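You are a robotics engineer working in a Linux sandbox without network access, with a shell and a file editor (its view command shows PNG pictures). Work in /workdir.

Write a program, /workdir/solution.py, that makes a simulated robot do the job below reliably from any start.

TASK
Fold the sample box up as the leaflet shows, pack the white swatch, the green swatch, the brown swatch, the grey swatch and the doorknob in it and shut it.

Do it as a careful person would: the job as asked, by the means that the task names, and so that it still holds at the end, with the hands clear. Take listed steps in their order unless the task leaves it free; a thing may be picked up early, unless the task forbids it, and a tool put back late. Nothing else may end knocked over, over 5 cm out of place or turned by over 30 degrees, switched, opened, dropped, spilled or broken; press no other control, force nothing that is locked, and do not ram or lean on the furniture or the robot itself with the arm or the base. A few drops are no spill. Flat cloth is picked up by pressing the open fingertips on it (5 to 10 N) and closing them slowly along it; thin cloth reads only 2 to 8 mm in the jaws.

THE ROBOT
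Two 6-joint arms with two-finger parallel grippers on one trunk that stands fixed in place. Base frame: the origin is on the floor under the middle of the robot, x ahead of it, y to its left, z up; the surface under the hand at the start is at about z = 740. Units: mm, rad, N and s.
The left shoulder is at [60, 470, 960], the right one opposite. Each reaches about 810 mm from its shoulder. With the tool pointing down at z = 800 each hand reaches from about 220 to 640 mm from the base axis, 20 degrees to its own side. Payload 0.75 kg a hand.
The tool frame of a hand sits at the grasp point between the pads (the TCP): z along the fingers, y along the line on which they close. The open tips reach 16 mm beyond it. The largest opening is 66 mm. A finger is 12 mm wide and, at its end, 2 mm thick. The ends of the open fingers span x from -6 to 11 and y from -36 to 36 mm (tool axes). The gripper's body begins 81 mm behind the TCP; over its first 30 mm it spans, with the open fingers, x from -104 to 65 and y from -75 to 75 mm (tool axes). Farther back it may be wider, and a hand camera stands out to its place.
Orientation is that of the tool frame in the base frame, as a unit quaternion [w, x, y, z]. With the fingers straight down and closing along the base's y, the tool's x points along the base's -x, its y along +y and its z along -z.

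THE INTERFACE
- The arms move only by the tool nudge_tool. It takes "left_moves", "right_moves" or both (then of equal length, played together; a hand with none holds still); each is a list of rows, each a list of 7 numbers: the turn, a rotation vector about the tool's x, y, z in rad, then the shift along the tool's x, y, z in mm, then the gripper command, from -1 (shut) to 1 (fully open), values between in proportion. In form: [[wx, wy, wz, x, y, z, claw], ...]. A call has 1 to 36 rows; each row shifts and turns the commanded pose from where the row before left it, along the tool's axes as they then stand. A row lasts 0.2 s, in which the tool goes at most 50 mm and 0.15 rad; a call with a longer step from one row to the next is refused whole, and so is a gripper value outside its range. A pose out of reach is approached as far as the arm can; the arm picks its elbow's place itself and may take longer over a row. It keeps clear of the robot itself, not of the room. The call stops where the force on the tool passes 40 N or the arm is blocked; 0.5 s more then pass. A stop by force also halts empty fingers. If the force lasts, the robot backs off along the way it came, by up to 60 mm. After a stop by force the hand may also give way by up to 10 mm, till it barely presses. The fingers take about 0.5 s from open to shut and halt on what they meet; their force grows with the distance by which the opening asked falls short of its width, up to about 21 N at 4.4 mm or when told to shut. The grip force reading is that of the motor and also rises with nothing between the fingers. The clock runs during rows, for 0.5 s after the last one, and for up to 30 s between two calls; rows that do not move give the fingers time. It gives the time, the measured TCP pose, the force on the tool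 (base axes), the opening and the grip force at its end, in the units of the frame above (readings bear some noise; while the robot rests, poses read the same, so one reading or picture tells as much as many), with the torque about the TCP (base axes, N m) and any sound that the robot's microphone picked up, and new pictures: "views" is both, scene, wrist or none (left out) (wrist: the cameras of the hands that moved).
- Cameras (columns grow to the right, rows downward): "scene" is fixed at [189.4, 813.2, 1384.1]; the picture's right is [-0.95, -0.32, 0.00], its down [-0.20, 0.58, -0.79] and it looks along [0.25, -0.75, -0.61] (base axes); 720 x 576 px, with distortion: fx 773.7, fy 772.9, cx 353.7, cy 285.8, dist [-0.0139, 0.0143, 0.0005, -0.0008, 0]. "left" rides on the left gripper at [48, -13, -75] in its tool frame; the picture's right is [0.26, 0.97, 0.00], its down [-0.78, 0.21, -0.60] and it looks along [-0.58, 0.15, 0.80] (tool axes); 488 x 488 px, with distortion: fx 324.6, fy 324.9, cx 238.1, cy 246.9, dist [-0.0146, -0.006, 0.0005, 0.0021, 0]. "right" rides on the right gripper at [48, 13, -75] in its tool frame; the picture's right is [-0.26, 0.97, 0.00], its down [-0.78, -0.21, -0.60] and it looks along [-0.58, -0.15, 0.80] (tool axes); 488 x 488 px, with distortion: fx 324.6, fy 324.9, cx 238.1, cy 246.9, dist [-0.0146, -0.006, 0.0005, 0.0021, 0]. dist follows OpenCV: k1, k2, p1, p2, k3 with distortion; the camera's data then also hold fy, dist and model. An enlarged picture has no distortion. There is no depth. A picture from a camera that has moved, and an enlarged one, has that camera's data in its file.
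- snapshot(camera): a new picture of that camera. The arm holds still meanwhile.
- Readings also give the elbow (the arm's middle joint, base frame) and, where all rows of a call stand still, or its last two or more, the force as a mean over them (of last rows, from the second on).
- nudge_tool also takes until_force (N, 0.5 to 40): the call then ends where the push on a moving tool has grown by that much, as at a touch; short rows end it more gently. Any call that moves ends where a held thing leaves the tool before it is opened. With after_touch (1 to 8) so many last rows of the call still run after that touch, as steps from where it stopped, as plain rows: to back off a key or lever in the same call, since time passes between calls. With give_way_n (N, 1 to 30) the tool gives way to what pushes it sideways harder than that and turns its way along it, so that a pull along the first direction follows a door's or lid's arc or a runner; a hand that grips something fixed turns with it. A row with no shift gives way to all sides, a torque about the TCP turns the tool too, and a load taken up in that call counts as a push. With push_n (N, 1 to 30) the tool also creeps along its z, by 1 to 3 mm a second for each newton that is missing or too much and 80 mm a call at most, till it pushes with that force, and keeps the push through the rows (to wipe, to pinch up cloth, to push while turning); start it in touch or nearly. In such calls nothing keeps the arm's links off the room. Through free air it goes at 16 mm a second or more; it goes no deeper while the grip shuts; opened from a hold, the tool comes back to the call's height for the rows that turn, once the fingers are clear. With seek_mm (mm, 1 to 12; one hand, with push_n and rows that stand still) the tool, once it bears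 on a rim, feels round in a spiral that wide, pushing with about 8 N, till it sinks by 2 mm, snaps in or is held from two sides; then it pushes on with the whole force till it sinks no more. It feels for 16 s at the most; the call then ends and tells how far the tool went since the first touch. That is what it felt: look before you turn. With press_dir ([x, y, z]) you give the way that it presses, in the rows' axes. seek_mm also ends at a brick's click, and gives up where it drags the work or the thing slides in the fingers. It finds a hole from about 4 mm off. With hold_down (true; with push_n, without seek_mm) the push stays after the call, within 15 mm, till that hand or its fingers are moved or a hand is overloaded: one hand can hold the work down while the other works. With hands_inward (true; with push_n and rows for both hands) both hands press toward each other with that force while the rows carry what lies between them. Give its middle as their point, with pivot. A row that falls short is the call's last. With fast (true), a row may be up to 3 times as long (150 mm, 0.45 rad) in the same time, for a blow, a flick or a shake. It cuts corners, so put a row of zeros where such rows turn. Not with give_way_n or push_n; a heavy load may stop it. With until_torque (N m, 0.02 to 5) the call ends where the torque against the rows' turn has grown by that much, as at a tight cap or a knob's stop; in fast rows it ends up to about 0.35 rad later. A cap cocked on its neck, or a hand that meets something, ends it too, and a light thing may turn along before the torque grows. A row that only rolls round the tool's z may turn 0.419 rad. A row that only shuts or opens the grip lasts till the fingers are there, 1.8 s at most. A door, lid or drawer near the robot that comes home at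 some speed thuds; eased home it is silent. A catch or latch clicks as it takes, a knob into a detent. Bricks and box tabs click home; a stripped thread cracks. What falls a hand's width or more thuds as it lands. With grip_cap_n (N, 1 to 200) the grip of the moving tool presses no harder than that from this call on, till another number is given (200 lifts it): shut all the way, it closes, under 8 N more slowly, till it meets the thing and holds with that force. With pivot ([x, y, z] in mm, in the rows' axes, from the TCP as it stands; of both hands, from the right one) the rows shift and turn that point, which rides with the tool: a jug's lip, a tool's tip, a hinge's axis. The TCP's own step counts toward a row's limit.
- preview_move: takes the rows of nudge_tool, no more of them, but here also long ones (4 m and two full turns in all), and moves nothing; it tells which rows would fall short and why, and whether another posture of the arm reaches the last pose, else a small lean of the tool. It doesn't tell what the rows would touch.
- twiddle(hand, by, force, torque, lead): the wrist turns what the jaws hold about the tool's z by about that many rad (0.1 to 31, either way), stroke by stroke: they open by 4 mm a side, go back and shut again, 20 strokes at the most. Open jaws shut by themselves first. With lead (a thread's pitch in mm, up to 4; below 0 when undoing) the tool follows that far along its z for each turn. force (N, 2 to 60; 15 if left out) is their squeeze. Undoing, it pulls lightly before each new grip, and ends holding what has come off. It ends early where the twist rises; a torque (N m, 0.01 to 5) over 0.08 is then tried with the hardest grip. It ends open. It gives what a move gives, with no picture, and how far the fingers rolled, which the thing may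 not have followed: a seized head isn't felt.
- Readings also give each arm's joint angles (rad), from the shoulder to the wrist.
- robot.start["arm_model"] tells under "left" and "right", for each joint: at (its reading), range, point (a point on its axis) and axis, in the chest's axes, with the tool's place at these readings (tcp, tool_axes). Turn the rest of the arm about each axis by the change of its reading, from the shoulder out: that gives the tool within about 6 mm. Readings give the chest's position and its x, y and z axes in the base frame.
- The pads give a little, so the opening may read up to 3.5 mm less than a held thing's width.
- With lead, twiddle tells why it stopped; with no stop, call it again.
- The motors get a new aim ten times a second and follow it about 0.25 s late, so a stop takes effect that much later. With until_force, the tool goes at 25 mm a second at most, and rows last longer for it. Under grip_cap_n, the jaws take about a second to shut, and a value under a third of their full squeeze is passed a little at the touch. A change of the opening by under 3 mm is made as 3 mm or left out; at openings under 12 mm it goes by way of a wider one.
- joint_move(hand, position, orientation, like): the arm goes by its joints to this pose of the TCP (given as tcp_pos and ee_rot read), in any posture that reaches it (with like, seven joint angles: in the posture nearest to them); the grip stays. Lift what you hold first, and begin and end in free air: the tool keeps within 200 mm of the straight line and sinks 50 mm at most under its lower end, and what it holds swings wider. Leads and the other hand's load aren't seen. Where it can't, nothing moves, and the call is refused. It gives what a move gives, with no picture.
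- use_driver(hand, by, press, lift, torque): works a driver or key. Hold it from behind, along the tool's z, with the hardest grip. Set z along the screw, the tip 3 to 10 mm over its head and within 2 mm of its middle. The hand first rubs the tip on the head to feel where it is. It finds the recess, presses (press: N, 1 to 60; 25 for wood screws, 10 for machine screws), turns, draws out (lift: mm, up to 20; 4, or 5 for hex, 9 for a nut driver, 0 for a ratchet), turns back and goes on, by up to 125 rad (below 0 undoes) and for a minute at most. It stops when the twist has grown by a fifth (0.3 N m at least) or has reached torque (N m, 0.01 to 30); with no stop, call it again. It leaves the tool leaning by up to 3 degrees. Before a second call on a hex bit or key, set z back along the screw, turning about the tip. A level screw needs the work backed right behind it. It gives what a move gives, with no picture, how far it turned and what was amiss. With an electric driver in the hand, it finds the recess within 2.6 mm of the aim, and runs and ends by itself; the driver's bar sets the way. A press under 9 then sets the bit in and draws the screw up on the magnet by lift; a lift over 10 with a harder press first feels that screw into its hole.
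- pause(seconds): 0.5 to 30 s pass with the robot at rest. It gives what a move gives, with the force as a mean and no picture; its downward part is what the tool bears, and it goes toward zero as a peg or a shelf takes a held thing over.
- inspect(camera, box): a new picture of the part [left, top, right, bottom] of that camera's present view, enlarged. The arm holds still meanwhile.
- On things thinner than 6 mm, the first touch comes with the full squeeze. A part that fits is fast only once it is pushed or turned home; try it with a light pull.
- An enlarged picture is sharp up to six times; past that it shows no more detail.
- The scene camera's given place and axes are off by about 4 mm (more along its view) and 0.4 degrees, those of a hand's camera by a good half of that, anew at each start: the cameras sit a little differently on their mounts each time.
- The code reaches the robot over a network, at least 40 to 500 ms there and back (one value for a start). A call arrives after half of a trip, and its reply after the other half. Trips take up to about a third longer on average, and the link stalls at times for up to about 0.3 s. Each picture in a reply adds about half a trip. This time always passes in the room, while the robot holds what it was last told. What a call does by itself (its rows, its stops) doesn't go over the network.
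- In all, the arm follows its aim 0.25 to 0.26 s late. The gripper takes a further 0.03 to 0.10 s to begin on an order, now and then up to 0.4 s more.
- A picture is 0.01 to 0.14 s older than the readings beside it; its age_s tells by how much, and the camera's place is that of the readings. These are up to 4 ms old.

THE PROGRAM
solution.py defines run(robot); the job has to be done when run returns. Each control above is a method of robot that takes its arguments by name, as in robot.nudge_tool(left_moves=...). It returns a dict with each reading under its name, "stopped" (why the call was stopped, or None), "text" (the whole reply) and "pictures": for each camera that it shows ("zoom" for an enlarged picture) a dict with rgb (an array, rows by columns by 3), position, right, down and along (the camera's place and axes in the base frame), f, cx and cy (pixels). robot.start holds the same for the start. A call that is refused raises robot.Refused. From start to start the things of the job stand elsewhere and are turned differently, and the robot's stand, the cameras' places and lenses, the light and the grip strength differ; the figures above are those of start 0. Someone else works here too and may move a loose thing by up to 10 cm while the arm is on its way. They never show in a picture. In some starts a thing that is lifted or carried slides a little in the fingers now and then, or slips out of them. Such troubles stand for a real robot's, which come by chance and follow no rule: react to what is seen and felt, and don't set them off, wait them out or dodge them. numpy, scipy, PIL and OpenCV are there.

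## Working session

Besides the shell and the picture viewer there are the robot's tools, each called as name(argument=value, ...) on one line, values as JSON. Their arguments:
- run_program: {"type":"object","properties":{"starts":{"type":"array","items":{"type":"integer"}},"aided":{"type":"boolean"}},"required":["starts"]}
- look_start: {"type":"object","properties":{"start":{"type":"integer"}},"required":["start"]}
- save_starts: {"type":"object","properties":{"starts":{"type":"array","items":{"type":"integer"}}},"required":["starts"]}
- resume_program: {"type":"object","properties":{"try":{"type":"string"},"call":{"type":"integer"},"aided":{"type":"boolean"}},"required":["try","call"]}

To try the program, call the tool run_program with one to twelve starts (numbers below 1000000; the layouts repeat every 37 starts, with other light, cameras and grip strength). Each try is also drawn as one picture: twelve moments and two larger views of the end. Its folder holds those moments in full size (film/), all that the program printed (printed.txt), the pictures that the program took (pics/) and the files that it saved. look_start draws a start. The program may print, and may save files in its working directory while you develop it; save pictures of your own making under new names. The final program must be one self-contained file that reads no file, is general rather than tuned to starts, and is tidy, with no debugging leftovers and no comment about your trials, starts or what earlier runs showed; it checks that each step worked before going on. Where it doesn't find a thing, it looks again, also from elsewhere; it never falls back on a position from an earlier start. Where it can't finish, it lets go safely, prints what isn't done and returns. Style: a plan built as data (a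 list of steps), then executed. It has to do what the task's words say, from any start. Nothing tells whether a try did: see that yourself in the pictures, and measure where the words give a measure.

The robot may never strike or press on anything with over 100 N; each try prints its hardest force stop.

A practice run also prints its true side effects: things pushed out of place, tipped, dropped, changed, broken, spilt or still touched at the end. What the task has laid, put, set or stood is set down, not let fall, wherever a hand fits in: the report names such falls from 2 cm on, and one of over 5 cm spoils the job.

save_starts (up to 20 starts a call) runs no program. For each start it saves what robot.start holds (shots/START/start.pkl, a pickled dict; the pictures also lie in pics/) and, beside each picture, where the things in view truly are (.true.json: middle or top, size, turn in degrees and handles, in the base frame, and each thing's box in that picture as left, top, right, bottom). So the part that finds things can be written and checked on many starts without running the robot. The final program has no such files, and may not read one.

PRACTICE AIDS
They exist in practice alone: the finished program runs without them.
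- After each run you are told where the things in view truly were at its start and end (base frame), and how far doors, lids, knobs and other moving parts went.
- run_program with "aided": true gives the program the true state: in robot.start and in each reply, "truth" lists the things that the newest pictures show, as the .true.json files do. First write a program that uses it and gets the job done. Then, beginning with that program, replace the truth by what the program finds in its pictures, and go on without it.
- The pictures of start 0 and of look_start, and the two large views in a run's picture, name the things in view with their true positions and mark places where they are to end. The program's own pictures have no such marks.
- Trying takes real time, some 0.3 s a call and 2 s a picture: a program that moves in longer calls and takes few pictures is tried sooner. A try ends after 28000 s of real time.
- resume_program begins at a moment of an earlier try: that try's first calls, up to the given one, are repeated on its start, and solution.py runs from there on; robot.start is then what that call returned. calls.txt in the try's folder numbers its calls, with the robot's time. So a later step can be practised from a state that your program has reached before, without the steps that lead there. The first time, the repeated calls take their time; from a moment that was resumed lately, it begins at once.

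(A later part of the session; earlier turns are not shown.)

```bash
cd /workdir; cat kin.py rig.py
```

```text
import numpy as np, cv2
from scipy.spatial.transform import Rotation as Rot
TABLE=740.
SHOULDER={'left':np.array([60.,470,960]),'right':np.array([60.,-470,960])}
SIGN={'left':np.array([-1,1,1,-1,1,-1.]),'right':np.ones(6)}
UP,FORE,HAND,BEND=305.86,300.,199.74,0.196
QMIN=np.array([-3.054,-1.815,0.035,-3.054,-1.8326,-3.054]); QMAX=np.array([3.054,1.2217,3.1067,3.054,2.199,3.054])
def rz(a): c,s=np.cos(a),np.sin(a); return np.array([[c,-s,0],[s,c,0],[0,0,1.]])
def ry(a): c,s=np.cos(a),np.sin(a); return np.array([[c,0,s],[0,1.,0],[-s,0,c]])
def rx(a): c,s=np.cos(a),np.sin(a); return np.array([[1.,0,0],[0,c,-s],[0,s,c]])
def rv(w): return cv2.Rodrigues(np.asarray(w,float))[0]
def lg(R): return Rot.from_matrix(R).as_rotvec()
def unit(v): v=np.asarray(v,float); return v/np.linalg.norm(v)
def pose(R=np.eye(3),p=(0,0,0)):
    T=np.eye(4); T[:3,:3]=R; T[:3,3]=p; return T
def inv(T): return pose(T[:3,:3].T,-T[:3,:3].T@T[:3,3])
def tf(T,P): return np.asarray(P,float)@T[:3,:3].T+T[:3,3]
def chain(h,q):
    A=rz(q[0]); e=SHOULDER[h]+A@ry(q[1]+BEND)[:,2]*UP
    B=A@ry(q[1]+q[2]); w=e+B[:,2]*FORE
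    C=B@rz(q[3]); R=C@ry(q[4])@rz(q[5])
    pts=np.array([SHOULDER[h],SHOULDER[h],e,w,w,w]); ax=np.array([[0,0,1.],A[:,1],A[:,1],B[:,2],C[:,1],R[:,2]])
    return pose(R,w+R[:,2]*HAND),pts,ax
def fk(h,q): return chain(h,q)[0]
def jac(h,q):
    T,p,a=chain(h,q); return np.vstack([np.cross(a,T[:3,3]-p).T,a.T])
def ik(h,T,near=None):
    R=T[:3,:3]; w=T[:3,3]-R[:,2]*HAND-SHOULDER[h]
    a=np.arctan2(w[1],w[0]); r=np.hypot(w[0],w[1]); d=np.hypot(r,w[2])
    if d>UP+FORE-0.5: return None
    el=np.arctan2(r,w[2])
    t1=el-np.arccos((UP**2+d*d-FORE**2)/(2*UP*d)); t2=el+np.arccos((FORE**2+d*d-UP**2)/(2*FORE*d))
    M=(rz(a)@ry(t2)).T@R
    q5=np.arccos(np.clip(M[2,2],-1,1)); q4=np.arctan2(M[1,2],M[0,2]); q6=np.arctan2(M[2,1],-M[2,0])
    wr=lambda x:(x+np.pi)%(2*np.pi)-np.pi
    c=[np.array([a,t1-BEND,t2-t1+BEND,q4,q5,q6]),np.array([a,t1-BEND,t2-t1+BEND,wr(q4+np.pi),-q5,wr(q6+np.pi)])]
    if near is None: return c[0]
    return min(c,key=lambda q:np.abs(q-near).sum())
def joints(r,h): return np.delete(np.array(r[h+'_joint angles']),2)*SIGN[h]
def read(r,h):
    w,x,y,z=r[h+'_ee_rot']; return pose(Rot.from_quat([x,y,z,w]).as_matrix(),r[h+'_tcp_pos'])
def lerp(A,B,t): return pose(A[:3,:3]@rv(lg(A[:3,:3].T@B[:3,:3])*t),A[:3,3]*(1-t)+B[:3,3]*t)
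def aim(z,x):
    z=unit(z); x=unit(np.asarray(x,float)-z*np.dot(x,z)); return np.column_stack([x,np.cross(z,x),z])
def campose(p): return pose(np.column_stack([p['right'],p['down'],p['along']]),p['position'])
def project(p,C,P):
    X=tf(inv(C),P); z=np.maximum(X[...,2],1e-3); x=X[...,0]/z; y=X[...,1]/z
    if 'dist' in p:
        k1,k2,p1,p2,_=p['dist']; r=np.minimum(x*x+y*y,3); g=1+k1*r+k2*r*r
        x,y=x*g+2*p1*x*y+p2*(r+2*x*x),y*g+p1*(r+2*y*y)+2*p2*x*y
    return np.stack([x*p['f']+p['cx'],y*p.get('fy',p['f'])+p['cy']],-1)
from vis import *
from scipy.optimize import least_squares
D=np.pi/180
QMID={h:np.array([-.9*SIGN[h][0]*-1*-1,.4,1.6,0,1.1,0]) for h in SIGN}
QMID={'left':np.array([-.9,.4,1.6,0,1.1,0]),'right':np.array([.9,.4,1.6,0,1.1,0])}
SIG=np.r_[np.array([2,1.2,1.2,4,2,4])*D,[.004]*6,[1.]*3,[.2*D]*3,[1.3]*3]
LOCAL=np.array([.09,.09,.14,.18,.16,.2])*D
def small(x): return pose(rv(x[:3]),x[3:6])
def delta(T): return np.r_[lg(T[:3,:3]),T[:3,3]]
def flat(b): return pose(rz(b[2]),[b[0],b[1],TABLE])
def servo(h,q):
    T,p,a=chain(h,q); u=unit(p[2]-p[1]); f=unit(p[3]-p[2]); n=np.cross(a[1],u); fx=np.cross(a[4],f); z,x=T[:3,2],T[:3,0]
    t=lambda v,j:v[0]*a[j][1]-v[1]*a[j][0]
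    sag=np.array([0,t(-1.155*u-.294*n-.413*f-.076*fx-.2*z-.037*x,1),t(-.255*f+.216*fx-.071*z+.196*x,2),t(-.424*z+.06*x,3),t(-.084*z-.039*x,4),t(-.257*x,5)])
    return sag*D,np.array([0,1.188*(t(.5*u+.3*f,1)-.6),0,0,0,0])*D
KP=np.array([110,280,300,80,80,20.])*1000
class W:
    def __init__(s,T,grip=None,force=(0,0,0),step=None,rows=1): s.T,s.grip,s.force,s.step,s.rows=T,grip,np.array(force,float),step,rows
class Arm:
    def __init__(s,h,r):
        s.h=h; s.x=np.zeros(21); s.grip=1.; s.play=np.array([.29,.79,.46,.14,.11,.31])*D; s.bias=np.zeros(6)
        s.P=np.diag(np.r_[[3.]*3,[.4*D]*3,np.array([.05,.08,.06,.04,.03,.06])*D,LOCAL]**2)
        s.q=joints(r,h); s.cmd=fk(h,s.q+servo(h,s.q)[0]); s.want=s.q.copy(); s.at=s.q.copy(); s.force=np.zeros(3); s.lead=np.zeros(6); s.sent=s.q.copy(); s.mount=inv(read(r,h))@campose(r['pictures'][h])
    def learn(s,before,free):
        keep=np.exp(-np.linalg.norm(s.q-before)/.7); F=np.r_[np.ones(12),[keep]*6]
        s.bias*=keep; s.P=s.P*np.outer(F,F)+np.diag(np.r_[np.array([.3]*3+[.04*D]*3)**2*(1-keep),np.zeros(6),LOCAL**2*(1-keep**2)])
        ok=(np.abs(s.lead)>.99)&((s.q-before)*s.lead>.25*D)
        if not free or not ok.any(): return
        c=np.array([380,0,850.]); sag,extra=servo(s.h,s.q); X=np.block([[np.eye(3),-np.cross(np.eye(3),s.cmd[:3,3]-c).T*-1],[np.zeros((3,3)),np.eye(3)]])
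        X[:3,3:]=np.cross(np.eye(3),s.cmd[:3,3]-c).T
        H=np.c_[-np.linalg.pinv(jac(s.h,s.q)*np.r_[1,1,1,200,200,200][:,None],1e-2)@(X*np.r_[1,1,1,200,200,200][:,None]),np.diag(s.lead),np.eye(6)][ok]
        e=(s.sent-s.q-sag-(s.play+extra)*s.lead-s.bias)[ok]
        K=s.P@H.T@np.linalg.inv(H@s.P@H.T+np.eye(ok.sum())*(.08*D)**2); d=K@e; s.P=s.P-K@H@s.P
        s.cmd=pose(rv(d[3:6]),c+d[:3]-rv(d[3:6])@c)@s.cmd; s.play=s.play+d[6:12]; s.bias=s.bias+d[12:]
    def true(s,q=None,x=None):
        q=s.q if q is None else q; x=s.x if x is None else x
        T=fk(s.h,q+x[:6]+x[6:12]*(q-QMID[s.h])); T[:3,3]+=x[12:15]; return T
    def cam(s,q=None,x=None):
        return s.true(q,x)@s.mount@small((s.x if x is None else x)[15:])
    def motor(s,T,near):
        q=ik(s.h,pose(T[:3,:3],T[:3,3]-s.x[12:15]),near+s.x[:6])
        if q is None: raise ValueError(f'{s.h} out of reach {T[:3,3].round()}')
        q=(q-s.x[:6]+s.x[6:12]*QMID[s.h])/(1+s.x[6:12])
        if (q<QMIN+.01).any() or (q>QMAX-.01).any(): raise ValueError(f'{s.h} joint limit {(q/D).round()}')
        return q
    def aimed(s): return s.true(s.want)
    def goal(s): return s.true(s.at)
    def row(s,q,g,force):
        s.at=q; s.force=force; J=jac(s.h,q); q=q+(J[:3].T@force+J[3:].T@np.cross(fk(s.h,q)[:3,2]*15.5,force))/KP
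        s.lead=np.clip(s.lead+(q-s.want)/(.04*D),-1,1); s.want=q; s.grip=g; sag,extra=servo(s.h,q)
        s.sent=q+sag+(s.play+extra)*s.lead*np.interp(np.linalg.norm(force),[5,18],[1,.5])+s.bias
        T=fk(s.h,s.sent); d=delta(inv(s.cmd)@T); s.cmd=T
        return [*map(float,d),float(g)]
class Rig:
    def __init__(s,robot):
        s.robot=robot; s.r=robot.start; s.arm={h:Arm(h,s.r) for h in SIGN}; s.obs=[]; s.boxes=[]; s.fixed=[]
    def take(s,r):
        s.r=r
        for h,a in s.arm.items():
            if h+'_tcp_pos' in r:
                q=joints(r,h); T=read(r,h); J=jac(h,q); e=np.r_[T[:3,3]-fk(h,q)[:3,3],lg(T[:3,:3]@fk(h,q)[:3,:3].T)]
                W=np.diag([1/.08]*3+[1/.0012]*3); A=np.vstack([W@J,np.eye(6)/.0012])
                a.q=q+np.linalg.lstsq(A,np.r_[W@e,np.zeros(6)],rcond=None)[0]
        return r
    def move(s,step=30,views=None,hold=1,free=False,opt={},**paths):
        paths={h:[w if isinstance(w,W) else W(w) for w in (p if isinstance(p,list) else [p])] for h,p in paths.items()}
        seq={h:[] for h in paths}; last={h:W(s.arm[h].goal(),s.arm[h].grip,s.arm[h].force) for h in paths}
        for k in range(max(map(len,paths.values()))):
            nxt={}; n=1
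            for h,p in paths.items():
                w=p[min(k,len(p)-1)]; nxt[h]=W(last[h].T if w.T is None else w.T,last[h].grip if w.grip is None else w.grip,w.force); st=w.step or step
                d=delta(inv(last[h].T)@nxt[h].T); n=max(n,w.rows,int(np.ceil(max(np.linalg.norm(d[3:])/st,np.linalg.norm(d[:3])/min(.115,st*.01)))))
            for h in paths:
                A,B=last[h],nxt[h]
                seq[h]+=[W(lerp(A.T,B.T,t),A.grip+(B.grip-A.grip)*t,A.force+(B.force-A.force)*t) for t in np.arange(1,n+1)/n]
            last=nxt
        rows={}
        for h in paths:
            a=s.arm[h]; rows[h]=[]; q=a.at
            for w in seq[h]+seq[h][-1:]*hold: q=a.motor(w.T,q); rows[h].append((q,w.grip,w.force))
        n=len(rows[h]); before={h:s.arm[h].q.copy() for h in paths}
        for h in paths:
            a=s.arm[h]; e=a.want-a.q; a.lead=np.clip(a.lead+np.where(np.abs(e)>.1*D,e,0)/(.04*D),-1,1)
        k=0
        while k<n:
            out={h:[] for h in paths}; idx=[]
            while k<n and len(idx)<=33:
                R={h:s.arm[h].row(*rows[h][k]) for h in paths}
                m=max(int(max(np.linalg.norm(x[:3])/.145,np.linalg.norm(x[3:6])/48))+1 for x in R.values()); idx+=[k]*m; k+=1
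                for h,x in R.items():
                    P=[lerp(np.eye(4),small(np.array(x[:6])),t) for t in np.arange(m+1)/m]; out[h]+=[[*map(float,delta(inv(A)@B)),x[6]] for A,B in zip(P,P[1:])]
            r=s.take(s.robot.nudge_tool(**{h+'_moves':out[h] for h in paths},**({'views':views} if views and k>=n else {}),**opt))
            if r['stopped']:
                print('STOP',r['stopped'][:90])
                for h in paths: a=s.arm[h]; a.cmd=fk(h,a.q); a.want=a.q.copy(); a.at=a.q.copy(); a.lead[:]=0; a.force=np.zeros(3)
                if 'left the tool' not in r['stopped']: return r
                k=min(idx[min(int(r['stopped'].split('row ')[1].split()[0]),len(idx))-1],n-1)
        for h in paths:
            if np.linalg.norm((s.arm[h].goal()-s.arm[h].true())[:3,3])>20: raise RuntimeError('short: '+r['text'][:600])
            s.arm[h].learn(before[h],free)
        return r
    def press(s,h,force,**kw):
        a=s.arm[h]; a.at=a.q.copy(); return s.move(**{h:W(None,None,force,rows=3)},**kw)
    def observe(s,h,p,k=-1,wide=False):
        a=s.arm[h]; f=fit_cam(p,a.cam(),flat(s.boxes[k]))
        if f is None or f['rms']>.5 or f['n']<40: print('bad view',h,f and (f['n'],f['rms'])); return None
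        cov=np.linalg.inv(f['H']/.6**2+np.diag([1/.05**2]*3+[1/15.**2]*3))+np.diag([(.05*D)**2]*3+[.3**2]*3)
        s.obs.append((h,a.q.copy(),k%len(s.boxes),inv(flat(s.boxes[k]))@f['C'],np.linalg.cholesky(np.linalg.inv(cov)).T))
        s.solve(); return f
    def relocate(s,h,p):
        s.boxes.append(s.boxes[-1].copy()); return s.observe(h,p)
    def solve(s):
        def res(x):
            X={'left':x[:21],'right':x[21:42]}; B=x[42:].reshape(-1,3)
            return np.concatenate([W@delta(inv(flat(B[k])@Z)@s.arm[h].cam(q,X[h])) for h,q,k,Z,W in s.obs]+[x[:21]/SIG,x[21:42]/SIG]+[(B[k]-b)/sg for k,(b,sg) in enumerate(s.fixed)])
        r=least_squares(res,np.r_[s.arm['left'].x,s.arm['right'].x,np.ravel(s.boxes)],method='lm',x_scale=np.r_[SIG,SIG,[1,1,.01]*len(s.boxes)],xtol=1e-4,ftol=1e-4)
        s.arm['left'].x=r.x[:21]; s.arm['right'].x=r.x[21:42]; s.boxes=list(r.x[42:].reshape(-1,3)); s.cost=2*r.cost
def truth_box(tr):
    T={t['name']:t for t in tr}; b=T['sample box']; a=(b['yaw']%360-180)*D
    if 'sample box inner wall' in T and 'sample box lid' in T and abs(T['sample box back wall']['now'])<2 and abs(T['sample box front wall']['now'])<2:
        d=np.array(T['sample box inner wall']['centre'])-np.array(T['sample box lid']['centre']); a=np.arctan2(d[1],d[0])-np.pi/2
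    return np.array([*b['centre'][:2],a])
SHORT={'right side':'nS','left side':'fS','right front ear':'nFE','left front ear':'fFE','right back ear':'nBE','left back ear':'fBE','front wall':'F','wall top':'T','inner wall':'I','back wall':'B','lid':'L','right lid wing':'nW','left lid wing':'fW','lid flap':'LF'}
def brief(r):
    o=[]
    for t in r.get('truth',[]):
        n=t['name']
        if n=='sample box': o.insert(0,'box%s y%.0f t%s'%([int(v) for v in t['centre']],t['yaw']%360-180,t['tilt']))
        elif 'now' in t and abs(t['now'])>.4: o.append('%s=%.0f'%(SHORT.get(n[11:],n),t['now']))
    return ' '.join(o)
DOWN=np.array([0,0,-1.])
def home(h): return pose(aim(DOWN,[-1,0,0]),[300,330 if h=='left' else -330,980])
def calibrate(g):
    b=truth_box(g.robot.start['truth']); g.boxes=[b]; g.fixed=[(b,np.array([.5,.5,.2*D]))]; B=flat(b)
    g.move(left=home('left'),right=home('right'),step=36,free=True)
    for h,sg,v0 in (('left',1,60),('right',-1,-170)):
        for p,look in [((-90,sg*130,230),(0,0,0)),((-120,sg*10,180),(0,0,0)),((0,sg*130,170),(-20,sg*10,0)),((-70,sg*80,130),(-50,sg*20,0))]:
            p=tf(B,np.add(p,[0,v0,0])); look=tf(B,np.add(look,[0,v0,0])); rad=unit((p-SHOULDER[h])*[1,1,0])
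            T=pose(aim(DOWN+.2*rad,p-look),p)
            r=g.move(step=36,views='wrist',free=True,**{h:T}); g.observe(h,r['pictures'][h])
        g.move(step=36,free=True,**{h:home(h)})
    for h,a in g.arm.items(): print(h,(a.x[:6]/D).round(1),a.x[18:].round(1),(a.play/D).round(2))
    print('cost',round(g.cost,1))
def tip(R,p,off=(0,0,15.5)): return pose(R,np.asarray(p,float)-R@np.asarray(off,float))
```

```bash
cd /workdir; cat boxm.py dev.py
```

```text
from rig import *
def _m(poly,su,sv=1): return np.array(poly,float)*[su,sv]
def _sym(half): h=np.array(half,float); return np.vstack([h,h[::-1]*[-1,1]])
# name: parent, outward direction, hinge offset along it, outline in the flat blank
PANELS={'floor':(None,None,0,_sym([(106.5,91.5),(106.5,-91.5)])),
 'front':('floor',(0,1),91.5,_sym([(107.5,142.7),(107.5,91.5)])),
 'top':('front',(0,1),142.7,_sym([(103.8,149.5),(103.8,142.7)])),
 'inner':('top',(0,1),149.5,_sym([(42,199.6),(44,202.7),(74,202.7),(76,199.6),(100.8,199.6),(103.5,149.5)])),
 'back':('floor',(0,-1),91.5,_sym([(107.5,-91.5),(107.5,-142.6)])),
 'lid':('back',(0,-1),142.6,_sym([(102,-142.6),(102,-315.3)])),
 'tuck':('lid',(0,-1),315.3,_sym([(96,-315.3),(85,-358)]))}
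for n,su in (('near',-1),('far',1)):
    PANELS[n+' side']=('floor',(su,0),106.5,_m([(106.5,88.2),(157.5,88.2),(157.5,-88.2),(106.5,-88.2)],su))
    PANELS[n+' front ear']=(n+' side',(0,1),88.2,_m([(109.7,88.2),(109.7,149.3),(145.6,149.3),(155.5,129.5),(155.5,88.2)],su))
    PANELS[n+' back ear']=(n+' side',(0,-1),88.2,_m([(109.7,-88.2),(109.7,-147),(146,-147),(155.5,-127),(155.5,-88.2)],su))
    PANELS[n+' wing']=('lid',(su,0),102,_m([(102,-147),(110,-149.5),(122.7,-158.3),(135.3,-176.2),(144.5,-195),(144.5,-293),(102,-308)],su))
def hinge(n):
    """x along the crease, y out along the flat flap, z the inner face's normal"""
    _,d,o,_=PANELS[n]; y=np.array([*d,0.]); return pose(np.column_stack([np.cross(y,[0,0,1]),y,[0,0,1]]),y*o+[0,0,1.5])
HINGE={n:hinge(n) for n in PANELS if n!='floor'}
def frames(B,ang):
    F={'floor':B}
    for n,H in HINGE.items(): F[n]=F[PANELS[n][0]]@H@pose(rx(ang.get(n,0)*D))@inv(H)
    return F
TRUE={'right side':'near side','left side':'far side','right front ear':'near front ear','left front ear':'far front ear','right back ear':'near back ear','left back ear':'far back ear','front wall':'front','wall top':'top','inner wall':'inner','back wall':'back','lid':'lid','right lid wing':'near wing','left lid wing':'far wing','lid flap':'tuck'}
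def truth(tr):
    T={t['name']:t for t in tr}; b=T['sample box']; a=(b['yaw']%360-180)*D; c=np.array(b['centre'][:2],float); ang={}; best=60
    for k,n in TRUE.items():
        t=T.get('sample box '+k)
        if t:
            ang[n]=t['now']; d=np.array(t['centre'][:2])-c
            if n in('front','top','inner','back','lid','tuck') and np.hypot(*d)>best:
                best=np.hypot(*d); e=(np.arctan2(d[1],d[0])-np.pi/2-a+np.pi/2)%np.pi-np.pi/2; a2=a+np.clip(e,-.5*D,.5*D)
    return np.array([*c,a2 if best>60 else a]),ang
def balls(h,T,q,w=66):
    L=[(x,s*(w/2+y),z,r) for s in(-1,1) for x,y,z,r in[(0,2,11,5),(0,6,-3,8),(-1,11,-20,13),(-3,15,-42,19),(-4,14,-62,20)]]
    L+=[(0,y,-87,22) for y in(-55,-20,20,55)]+[(0,0,-120,36),(0,0,-160,36),(0,0,-200,42),(54,-13*SIGN[h][0]*-1,-85,16),(30,0,-100,15),(-60,0,-115,28),(-95,0,-117,28)]
    L=np.array(L,float); p=chain(h,q)[1]
    arm=[np.r_[p[3]+(p[2]-p[3])*t,r] for t,r in((.2,48),(.4,48),(.6,35),(.8,35),(1,45))]
    return np.vstack([np.c_[tf(T,L[:,:3]),L[:,3]],arm])
def gap(A,B): return (np.linalg.norm(A[:,None,:3]-B[None,:,:3],axis=2)-A[:,None,3]-B[None,:,3]).min()
def room(A,easel=600):
    x,z,r=A[:,0],A[:,2],A[:,3]; big=r>10
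    return min((np.hypot(np.maximum(x-180,0),np.maximum(z-833,0))-r).min(),(z-TABLE-r)[big].min()+8,(easel+(z-TABLE)*.3-x-r).min()+15)

def _cloud(poly):
    lo,hi=poly.min(0),poly.max(0); g=np.stack(np.meshgrid(*[np.linspace(a+.5,b-.5,int((b-a)/12)+2) for a,b in zip(lo,hi)]),-1).reshape(-1,2)
    g=g[[cv2.pointPolygonTest(poly.astype('f4'),tuple(map(float,p)),True)>-2 for p in g]]; return np.c_[g,np.full(len(g),1.5)]
CLOUD={n:_cloud(p[3]) for n,p in PANELS.items()}
def cloud(B,ang,skip=()):
    F=frames(B,ang); P=np.vstack([tf(F[n],c) for n,c in CLOUD.items() if n not in skip]); P=P[P[:,2]>TABLE+10]; return np.c_[P,np.full(len(P),1.5)]
from boxm import *
import pickle,itertools
np.set_printoptions(precision=1,suppress=True,linewidth=200)
OTHER={'left':'right','right':'left'}
def up(T,d): return pose(T[:3,:3],T[:3,3]+[0,0,d])
class Job(Rig):
    def __init__(s,robot):
        super().__init__(robot); s.ang={}; s.calls=0; s.claim={h:None for h in SIGN}
    def take(s,r):
        s.calls+=1
        snd=[l for l in r['text'].split('\n') if 'sound' in l.lower()]
        if snd: print('   SOUND',snd[0][:80])
        return super().take(r)
    @property
    def B(s): return flat(s.boxes[-1])
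    def sync(s):
        b,a=truth(s.r['truth']); s.boxes[-1]=b; s.ang.update(a)
    def rep(s,n,h=None,off=(0,0,15.5)):
        x='' if h is None else '%s w%.0f f%s '%(tf(inv(s.B)@s.arm[h].true(),off).round(),s.r[h+'_width'],np.round(np.array(s.r[h+'_ft_force'])@s.B[:3,:3]).astype(int))
        print(n,x+brief(s.r))
    def solve_path(s,h,Ts):
        a=s.arm[h]; qs=[]; q=None
        try:
            for T in Ts: q=a.motor(T,np.array([0,0,0,0,1.,0])+(ik(h,T) if ik(h,T) is not None else 0) if q is None else q); qs.append(q)
        except ValueError: return None
        qs=np.array(qs)
        return None if len(qs)>1 and np.abs(np.diff(qs,axis=0)).max()>2 else qs
    def best(s,h,cands,avoid=None,w=66,skip=None):
        """cands: (cost, poses, payload); picks the one that reaches with most margin and room"""
        out=[]; card=None if skip is None else cloud(s.B,s.ang,skip)
        for cost,Ts,pay in cands:
            qs=s.solve_path(h,Ts)
            if qs is None: continue
            m=min((qs-QMIN).min(),(QMAX-qs).min(),np.abs(qs[:,4]).min()-.15,(qs[:,2].min()-.35)/2)/D
            A=np.vstack([balls(h,T,q,w) for T,q in zip(Ts,qs)]); c=room(A); o=60 if avoid is None else gap(A,avoid)
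            k=gap(A,card) if card is not None and len(card) else 99
            out.append((cost+max(0,15-m)*.6+max(0,20-c)*1.+max(0,40-o)*.5+max(0,10-k)*2,(round(m),round(c),round(o),round(k)),A,pay))
        if not out: raise RuntimeError(h+' cannot reach')
        b=min(out,key=lambda t:t[0]); return b
    def travel(s,grip=None,views=None,**goals):
        paths={}
        for h,T in goals.items():
            a=s.arm[h]; q0=a.at; q1=s.solve_path(h,[T])[0]; n=max(2,int(np.abs(q1-q0).max()/.25)+1); z=min(a.goal()[2,3],T[2,3]); P=[]
            for t in np.arange(1,n+1)/n:
                X=a.true(q0+(q1-q0)*t); X[2,3]=max(X[2,3],z); P.append(W(X,grip))
            paths[h]=P
        return s.move(step=40,free=True,views=views,**paths)
    def park(s,*hs): s.travel(**{h:home(h) for h in hs})
    def land(s,h,T,force,**kw):
        s.move(free=True,**{h:up(T,14)}); s.move(step=4,**{h:up(T,-1)}); s.press(h,[0,0,-10]); return s.press(h,[0,0,-force],**kw)
    def leave(s,h,d=90,grip=None,**kw):
        a=s.arm[h]; a.at=a.q.copy(); T=a.true(); return s.move(**{h:[W(T,None,rows=2),W(up(T,8),grip,step=5),up(T,d)]},**kw)
    def holds(s,h,spots):
        C=[]
        for k,p in enumerate(spots):
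            p=tf(s.B,[*p,3]); rad=np.arctan2(*(p-SHOULDER[h])[1::-1])
            for t,da,roll in itertools.product((10,20,30,40),(-40,-20,0,20,40),(0,90,-90,150,-150)):
                R=rz(rad+da*D)@ry(np.pi-t*D)@rz(roll*D); low=np.abs(R[2,:2])@[5.5,2]; T=tip(R,p+[0,0,low])
                C.append((k*.3+t*.08+abs(roll)*.005,[up(T,70),T],T))
        return C
    def hold(s,h,spots,avoid,force=20):
        c,m,A,T=s.best(h,s.holds(h,spots),avoid,0,()); print('hold',h,m,tf(inv(s.B)@T,[0,0,15.5]))
        s.travel(grip=-1,**{h:up(T,70)}); s.land(h,T,force); s.claim[h]=A; s.rep('held',h)
    def shift(s,h,n,b,spots=(0,20,-20,40,-40)):
        th=s.ang[n]; M=flat(b)@inv(s.B); C=[]
        for (i,x),beta,sx in itertools.product(enumerate(spots),(0,10,-10,20,-20),(1,-1)):
            T=s.jaws(s.crease(n),th-90,beta,sx,rx(th*D)@[x,24,0],0); C.append((i*.3+abs(beta)*.15,[up(T,60),T,M@T,up(M@T,60)],T))
        _,m,A,T=s.best(h,C,None,40); print('shift',m); T=inv(s.B)@T
        s.travel(grip=.3,views='wrist',**{h:up(s.B@T,60)}); s.sync(); b0=s.boxes[-1]
        s.move(step=12,free=True,**{h:s.B@T}); s.move(hold=3,opt=dict(grip_cap_n=200),**{h:W(None,-1,rows=3)}); s.rep('pinched',h)
        s.move(step=8,**{h:[up(flat(b0+(b-b0)*t)@T,1) for t in np.linspace(0,1,5)]}); s.rep('moved',h)
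        s.move(views='wrist',**{h:[W(None,.3,rows=3),up(flat(b)@T,60)]}); s.sync(); s.rep('shifted')
    def side(s,h,n,spots,holdspots,upto=135):
        s.prise(h,n,51,spots)
        _,m,A,P=s.best(h,s.pushes(n,51,spots,upto)); print('push',m)
        s.hold(OTHER[h],holdspots,np.vstack([A,s.body(h)])); s.sync(); _,m,A,P=s.best(h,s.pushes(n,51,spots,upto),s.claim[OTHER[h]]); s.push(h,P,n)
    def body(s,h): a=s.arm[h]; return balls(h,a.true(),a.q,s.r[h+'_width'])
    def free(s,h): s.leave(h); s.claim[h]=None; s.park(h)
    def crease(s,n): return frames(s.B,s.ang)[PANELS[n][0]]@HINGE[n]
    def jaws(s,H,alpha,beta,sx,p,off):
        """tool pose in the crease's frame: rolled by alpha, leaning by beta; the point off (y: outward) of the tips lies at p"""
        R=rx(alpha*D)@ry(beta*D)@np.diag([sx,-sx,-1.]); return H@tip(R,p,[5.5*sx*np.sign(beta),-sx*off,15.5])
    def stroke(s,H,k,r,th0,th1,a0=-2.6,amax=32):
        """poses and openings that carry the flap's end from th0 to th1 while the inner tip stays on the parent"""
        x,beta,sx,d=k; out=[]
        end=lambda th:(rx(th*D)@[0,r,-1.5]+[0,d,-1.5])[1:]
        E=end(th0); h=max(0,(rx(-a0*D)@[0,*E])[2])
        for th in np.linspace(th0,th1,max(2,int((th1-th0)/6)+1)):
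            E=end(th); rho=np.hypot(*E); al=np.clip(np.arctan2(E[1],E[0])/D-np.arcsin(min(1,h/rho))/D,a0,amax)
            _,y,z=rx(-al*D)@[0,*E]; w=y-z*np.tan(5*D); out.append((s.jaws(H,al,beta,sx,[x,-d,1],-w/2),w,al,th))
        return out
    def prise(s,h,n,r,spots,cap=12,bias=2,press=25,d=None,seq=(28,46)):
        d=59.5-r if d is None else d
        def path(k):
            H=s.crease(n); P=[s.jaws(H,a,k[1],k[2],[k[0],-d,1.5],-w/2) for a,w in((-2.6,66),(15,66),(32,66))]
            return [up(P[0],50)]+P
        _,m,A,k=s.best(h,[(i*.3+abs(beta)*.15,path((x,beta,sx,d)),(x,beta,sx,d)) for i,x in enumerate(spots) for beta in(0,8,-8,16,-16,24,-24) for sx in(1,-1)],s.claim[OTHER[h]])
        print('prise',n,m,k); P=path(k); s.travel(grip=1,views='wrist',**{h:P[0]}); s.sync(); P=path(k); H=s.crease(n)
        s.land(h,P[1],press); f=np.array([0,0,-press]); G=lambda w:np.clip(w/33-1,-1,1); th0=s.ang.get(n,0)+(s.ang['inner'] if n=='top' else 0); a0=-2.6; arm=s.arm[h]
        def seat():
            p=tf(inv(H)@arm.true(),[5.5*k[2]*np.sign(k[1]),k[2]*33,15.5]); return H@pose(p=[p[0]-k[0],0,p[2]-1]),-p[1]
        for i in range(3):
            m=np.array(s.r[h+'_moment'])@H[:3,0]/(press*.033); H2,d2=seat(); print('  bal %.2f d %.1f dz %.1f'%(m,d2,H2[2,3]-H[2,3]))
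            if -.7<m<.05: break
            a0+=np.clip((m+.3)*.9,-.8,1); s.move(**{h:W(s.jaws(H2,a0,k[1],k[2],[k[0],-d2,1],-33),1,f,rows=2)})
        H,d=seat(); k=(*k[:3],d)
        for th1 in seq:
            S=s.stroke(H,k,r,th0,th1,a0); fb=f-H[:3,1]*bias
            s.move(hold=3,step=3,opt=dict(grip_cap_n=cap),**{h:[W(S[0][0],G(S[0][1]-10),fb,rows=2)]}); s.rep(' shut g%.0f'%s.r[h+'_finger_force'],h)
            s.move(step=4,hold=8,views='wrist',**{h:[W(T,G(w-10),fb) for T,w,al,th in S[1:]]}); s.rep(' up %.0f a%.0f w%.0f'%(th1,S[-1][2],S[-1][1]),h)
            s.move(step=5,views='wrist',**{h:[W(s.jaws(H,S[-1][2],k[1],k[2],[k[0],-d,1],-33),1,f),W(s.jaws(H,a0,k[1],k[2],[k[0],-d,1],-33),1,f,step=8)]}); s.sync(); th0=s.ang[n]+(s.ang['inner'] if n=='top' else 0); s.rep(' set',h)
        s.leave(h,60)
    def pushes(s,n,r,spots,upto,stiff=4.4,tilts=(0,-12,-24,12)):
        C=[]; H=s.crease(n); th0=s.ang[n]
        for (i,x),beta,sx,al in itertools.product(enumerate(spots),(0,10,-10,20,-20,30,-30),(1,-1),tilts):
            P=[]; lap0=min(17,r*np.sin(th0*D)-3); a=al
            for k,th in enumerate([th0]+list(np.linspace(th0,upto,14))):
                lap=np.interp(th,[th0,85],[lap0,min(lap0,11)]); pad=min(th,85+al) if 0 else max(th,85+al)
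                a=al+max(0,th-110)*.8*(al<0); pad=max(th,85+a)
                p=rx(th*D)@[0,r,-1.5]-rx(pad*D)@[0,lap,0]+[x,6*(k==0),0]
                f=H[:3,:3]@rx(th*D)@[0,0,stiff*min(th-th0,.43*th+7)/(r-lap*(th>85+a))]
                P.append(W(s.jaws(H,a,beta,sx,p,33),1,f))
            C.append((i*.3+abs(beta)*.12+al*.05,[up(P[0].T,50)]+[w.T for w in P[::2]],P))
        return C
    def push(s,h,P,n,wait=6):
        s.travel(grip=1,**{h:up(P[0].T,50)}); s.move(free=True,**{h:P[0]}); s.move(step=5,views='wrist',**{h:P[1:]}); s.rep('pushed',h)
        print('  lag',s.crease(n)[:3,:3].T@(s.arm[h].goal()-s.arm[h].true())[:3,3]); s.take(s.robot.pause(seconds=wait)); s.rep(' held')
        back=[W(w.T,1,w.force*.4) for w in P[-3:5:-2]]; T=pose(back[-1].T[:3,:3],back[-1].T[:3,3]+s.crease(n)[:3,1]*8)
        s.move(step=10,views='wrist',**{h:back+[T,W(up(T,50),step=30)]}); s.sync(); s.rep('set')
def ear(s,h,n,upto=135,wait=5):
    H=s.crease(n); th0=s.ang.get(n,0); up_=np.sign(H[2,0]); C=[]
    for beta,sx,ph in itertools.product((0,10,-10,20,-20),(1,-1),(0,25,50)):
        P=[]
        for k,th in enumerate([th0]+list(np.linspace(th0,upto,14))):
            turn=np.clip(th,ph,upto-ph); E=H@pose(rx(th*D)); nrm=(H@pose(rx(turn*D)))[:3,2]; nrm=unit(nrm*[1,1,0])
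            R=aim(DOWN,np.cross(nrm,DOWN)*sx); rad=unit((H[:3,3]-SHOULDER[h])*[1,1,0]); R=rv(np.cross(DOWN,rad)*beta*D)@R
            p=tf(E,[up_*(106.5+20),36,-1.5-7*(k==0)]); sg=-np.sign(R[:,1]@nrm)
            pad=np.array([[x,sg*y,z] for x,y,z in((6,33,15.5),(-5,33,15.5),(14,35.8,-16),(-17,35.8,-16))]); out=((pad-[0,sg*33,15.5])@R.T@E[:3,2]).max()
            P.append(W(tip(R,p-E[:3,2]*out,[0,sg*33,15.5]),1,E[:3,2]*1.2*min(th-th0,.43*th+7)/36))
        C.append((abs(beta)*.2+ph*.1,[up(P[0].T,60)]+[w.T for w in P[::2]],P))
    return C
def ear_go(s,h,n,wait=5):
    s.sync(); _,m,A,P=s.best(h,ear(s,h,n),s.claim[OTHER[h]]); print('ear',n,m)
    s.travel(grip=1,**{h:up(P[0].T,60)}); s.move(free=True,step=15,**{h:P[0]}); s.move(step=10,views='wrist',**{h:P[1:]}); s.rep('pushed',h); s.take(s.robot.pause(seconds=wait))
    back=[W(w.T,1) for w in P[-3:6:-2]]
    s.move(step=14,views='wrist',**{h:back+[W(up(back[-1].T,60),step=30)]}); s.sync(); s.rep('set')
def play(robot,steps,resume=None):
    if resume:
        g=pickle.load(open(resume,'rb')); g.robot=robot; g.r=robot.start; first=g.step
    else: g=Job(robot); first=0
    for i in range(first,len(steps)):
        steps[i](g); g.step=i+1; rb,r=g.robot,g.r; g.robot=g.r=None
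        pickle.dump(g,open(f'st{i+1}.pkl','wb')); g.robot,g.r=rb,r; print(f'== step {i+1} done, call {g.calls}')
```

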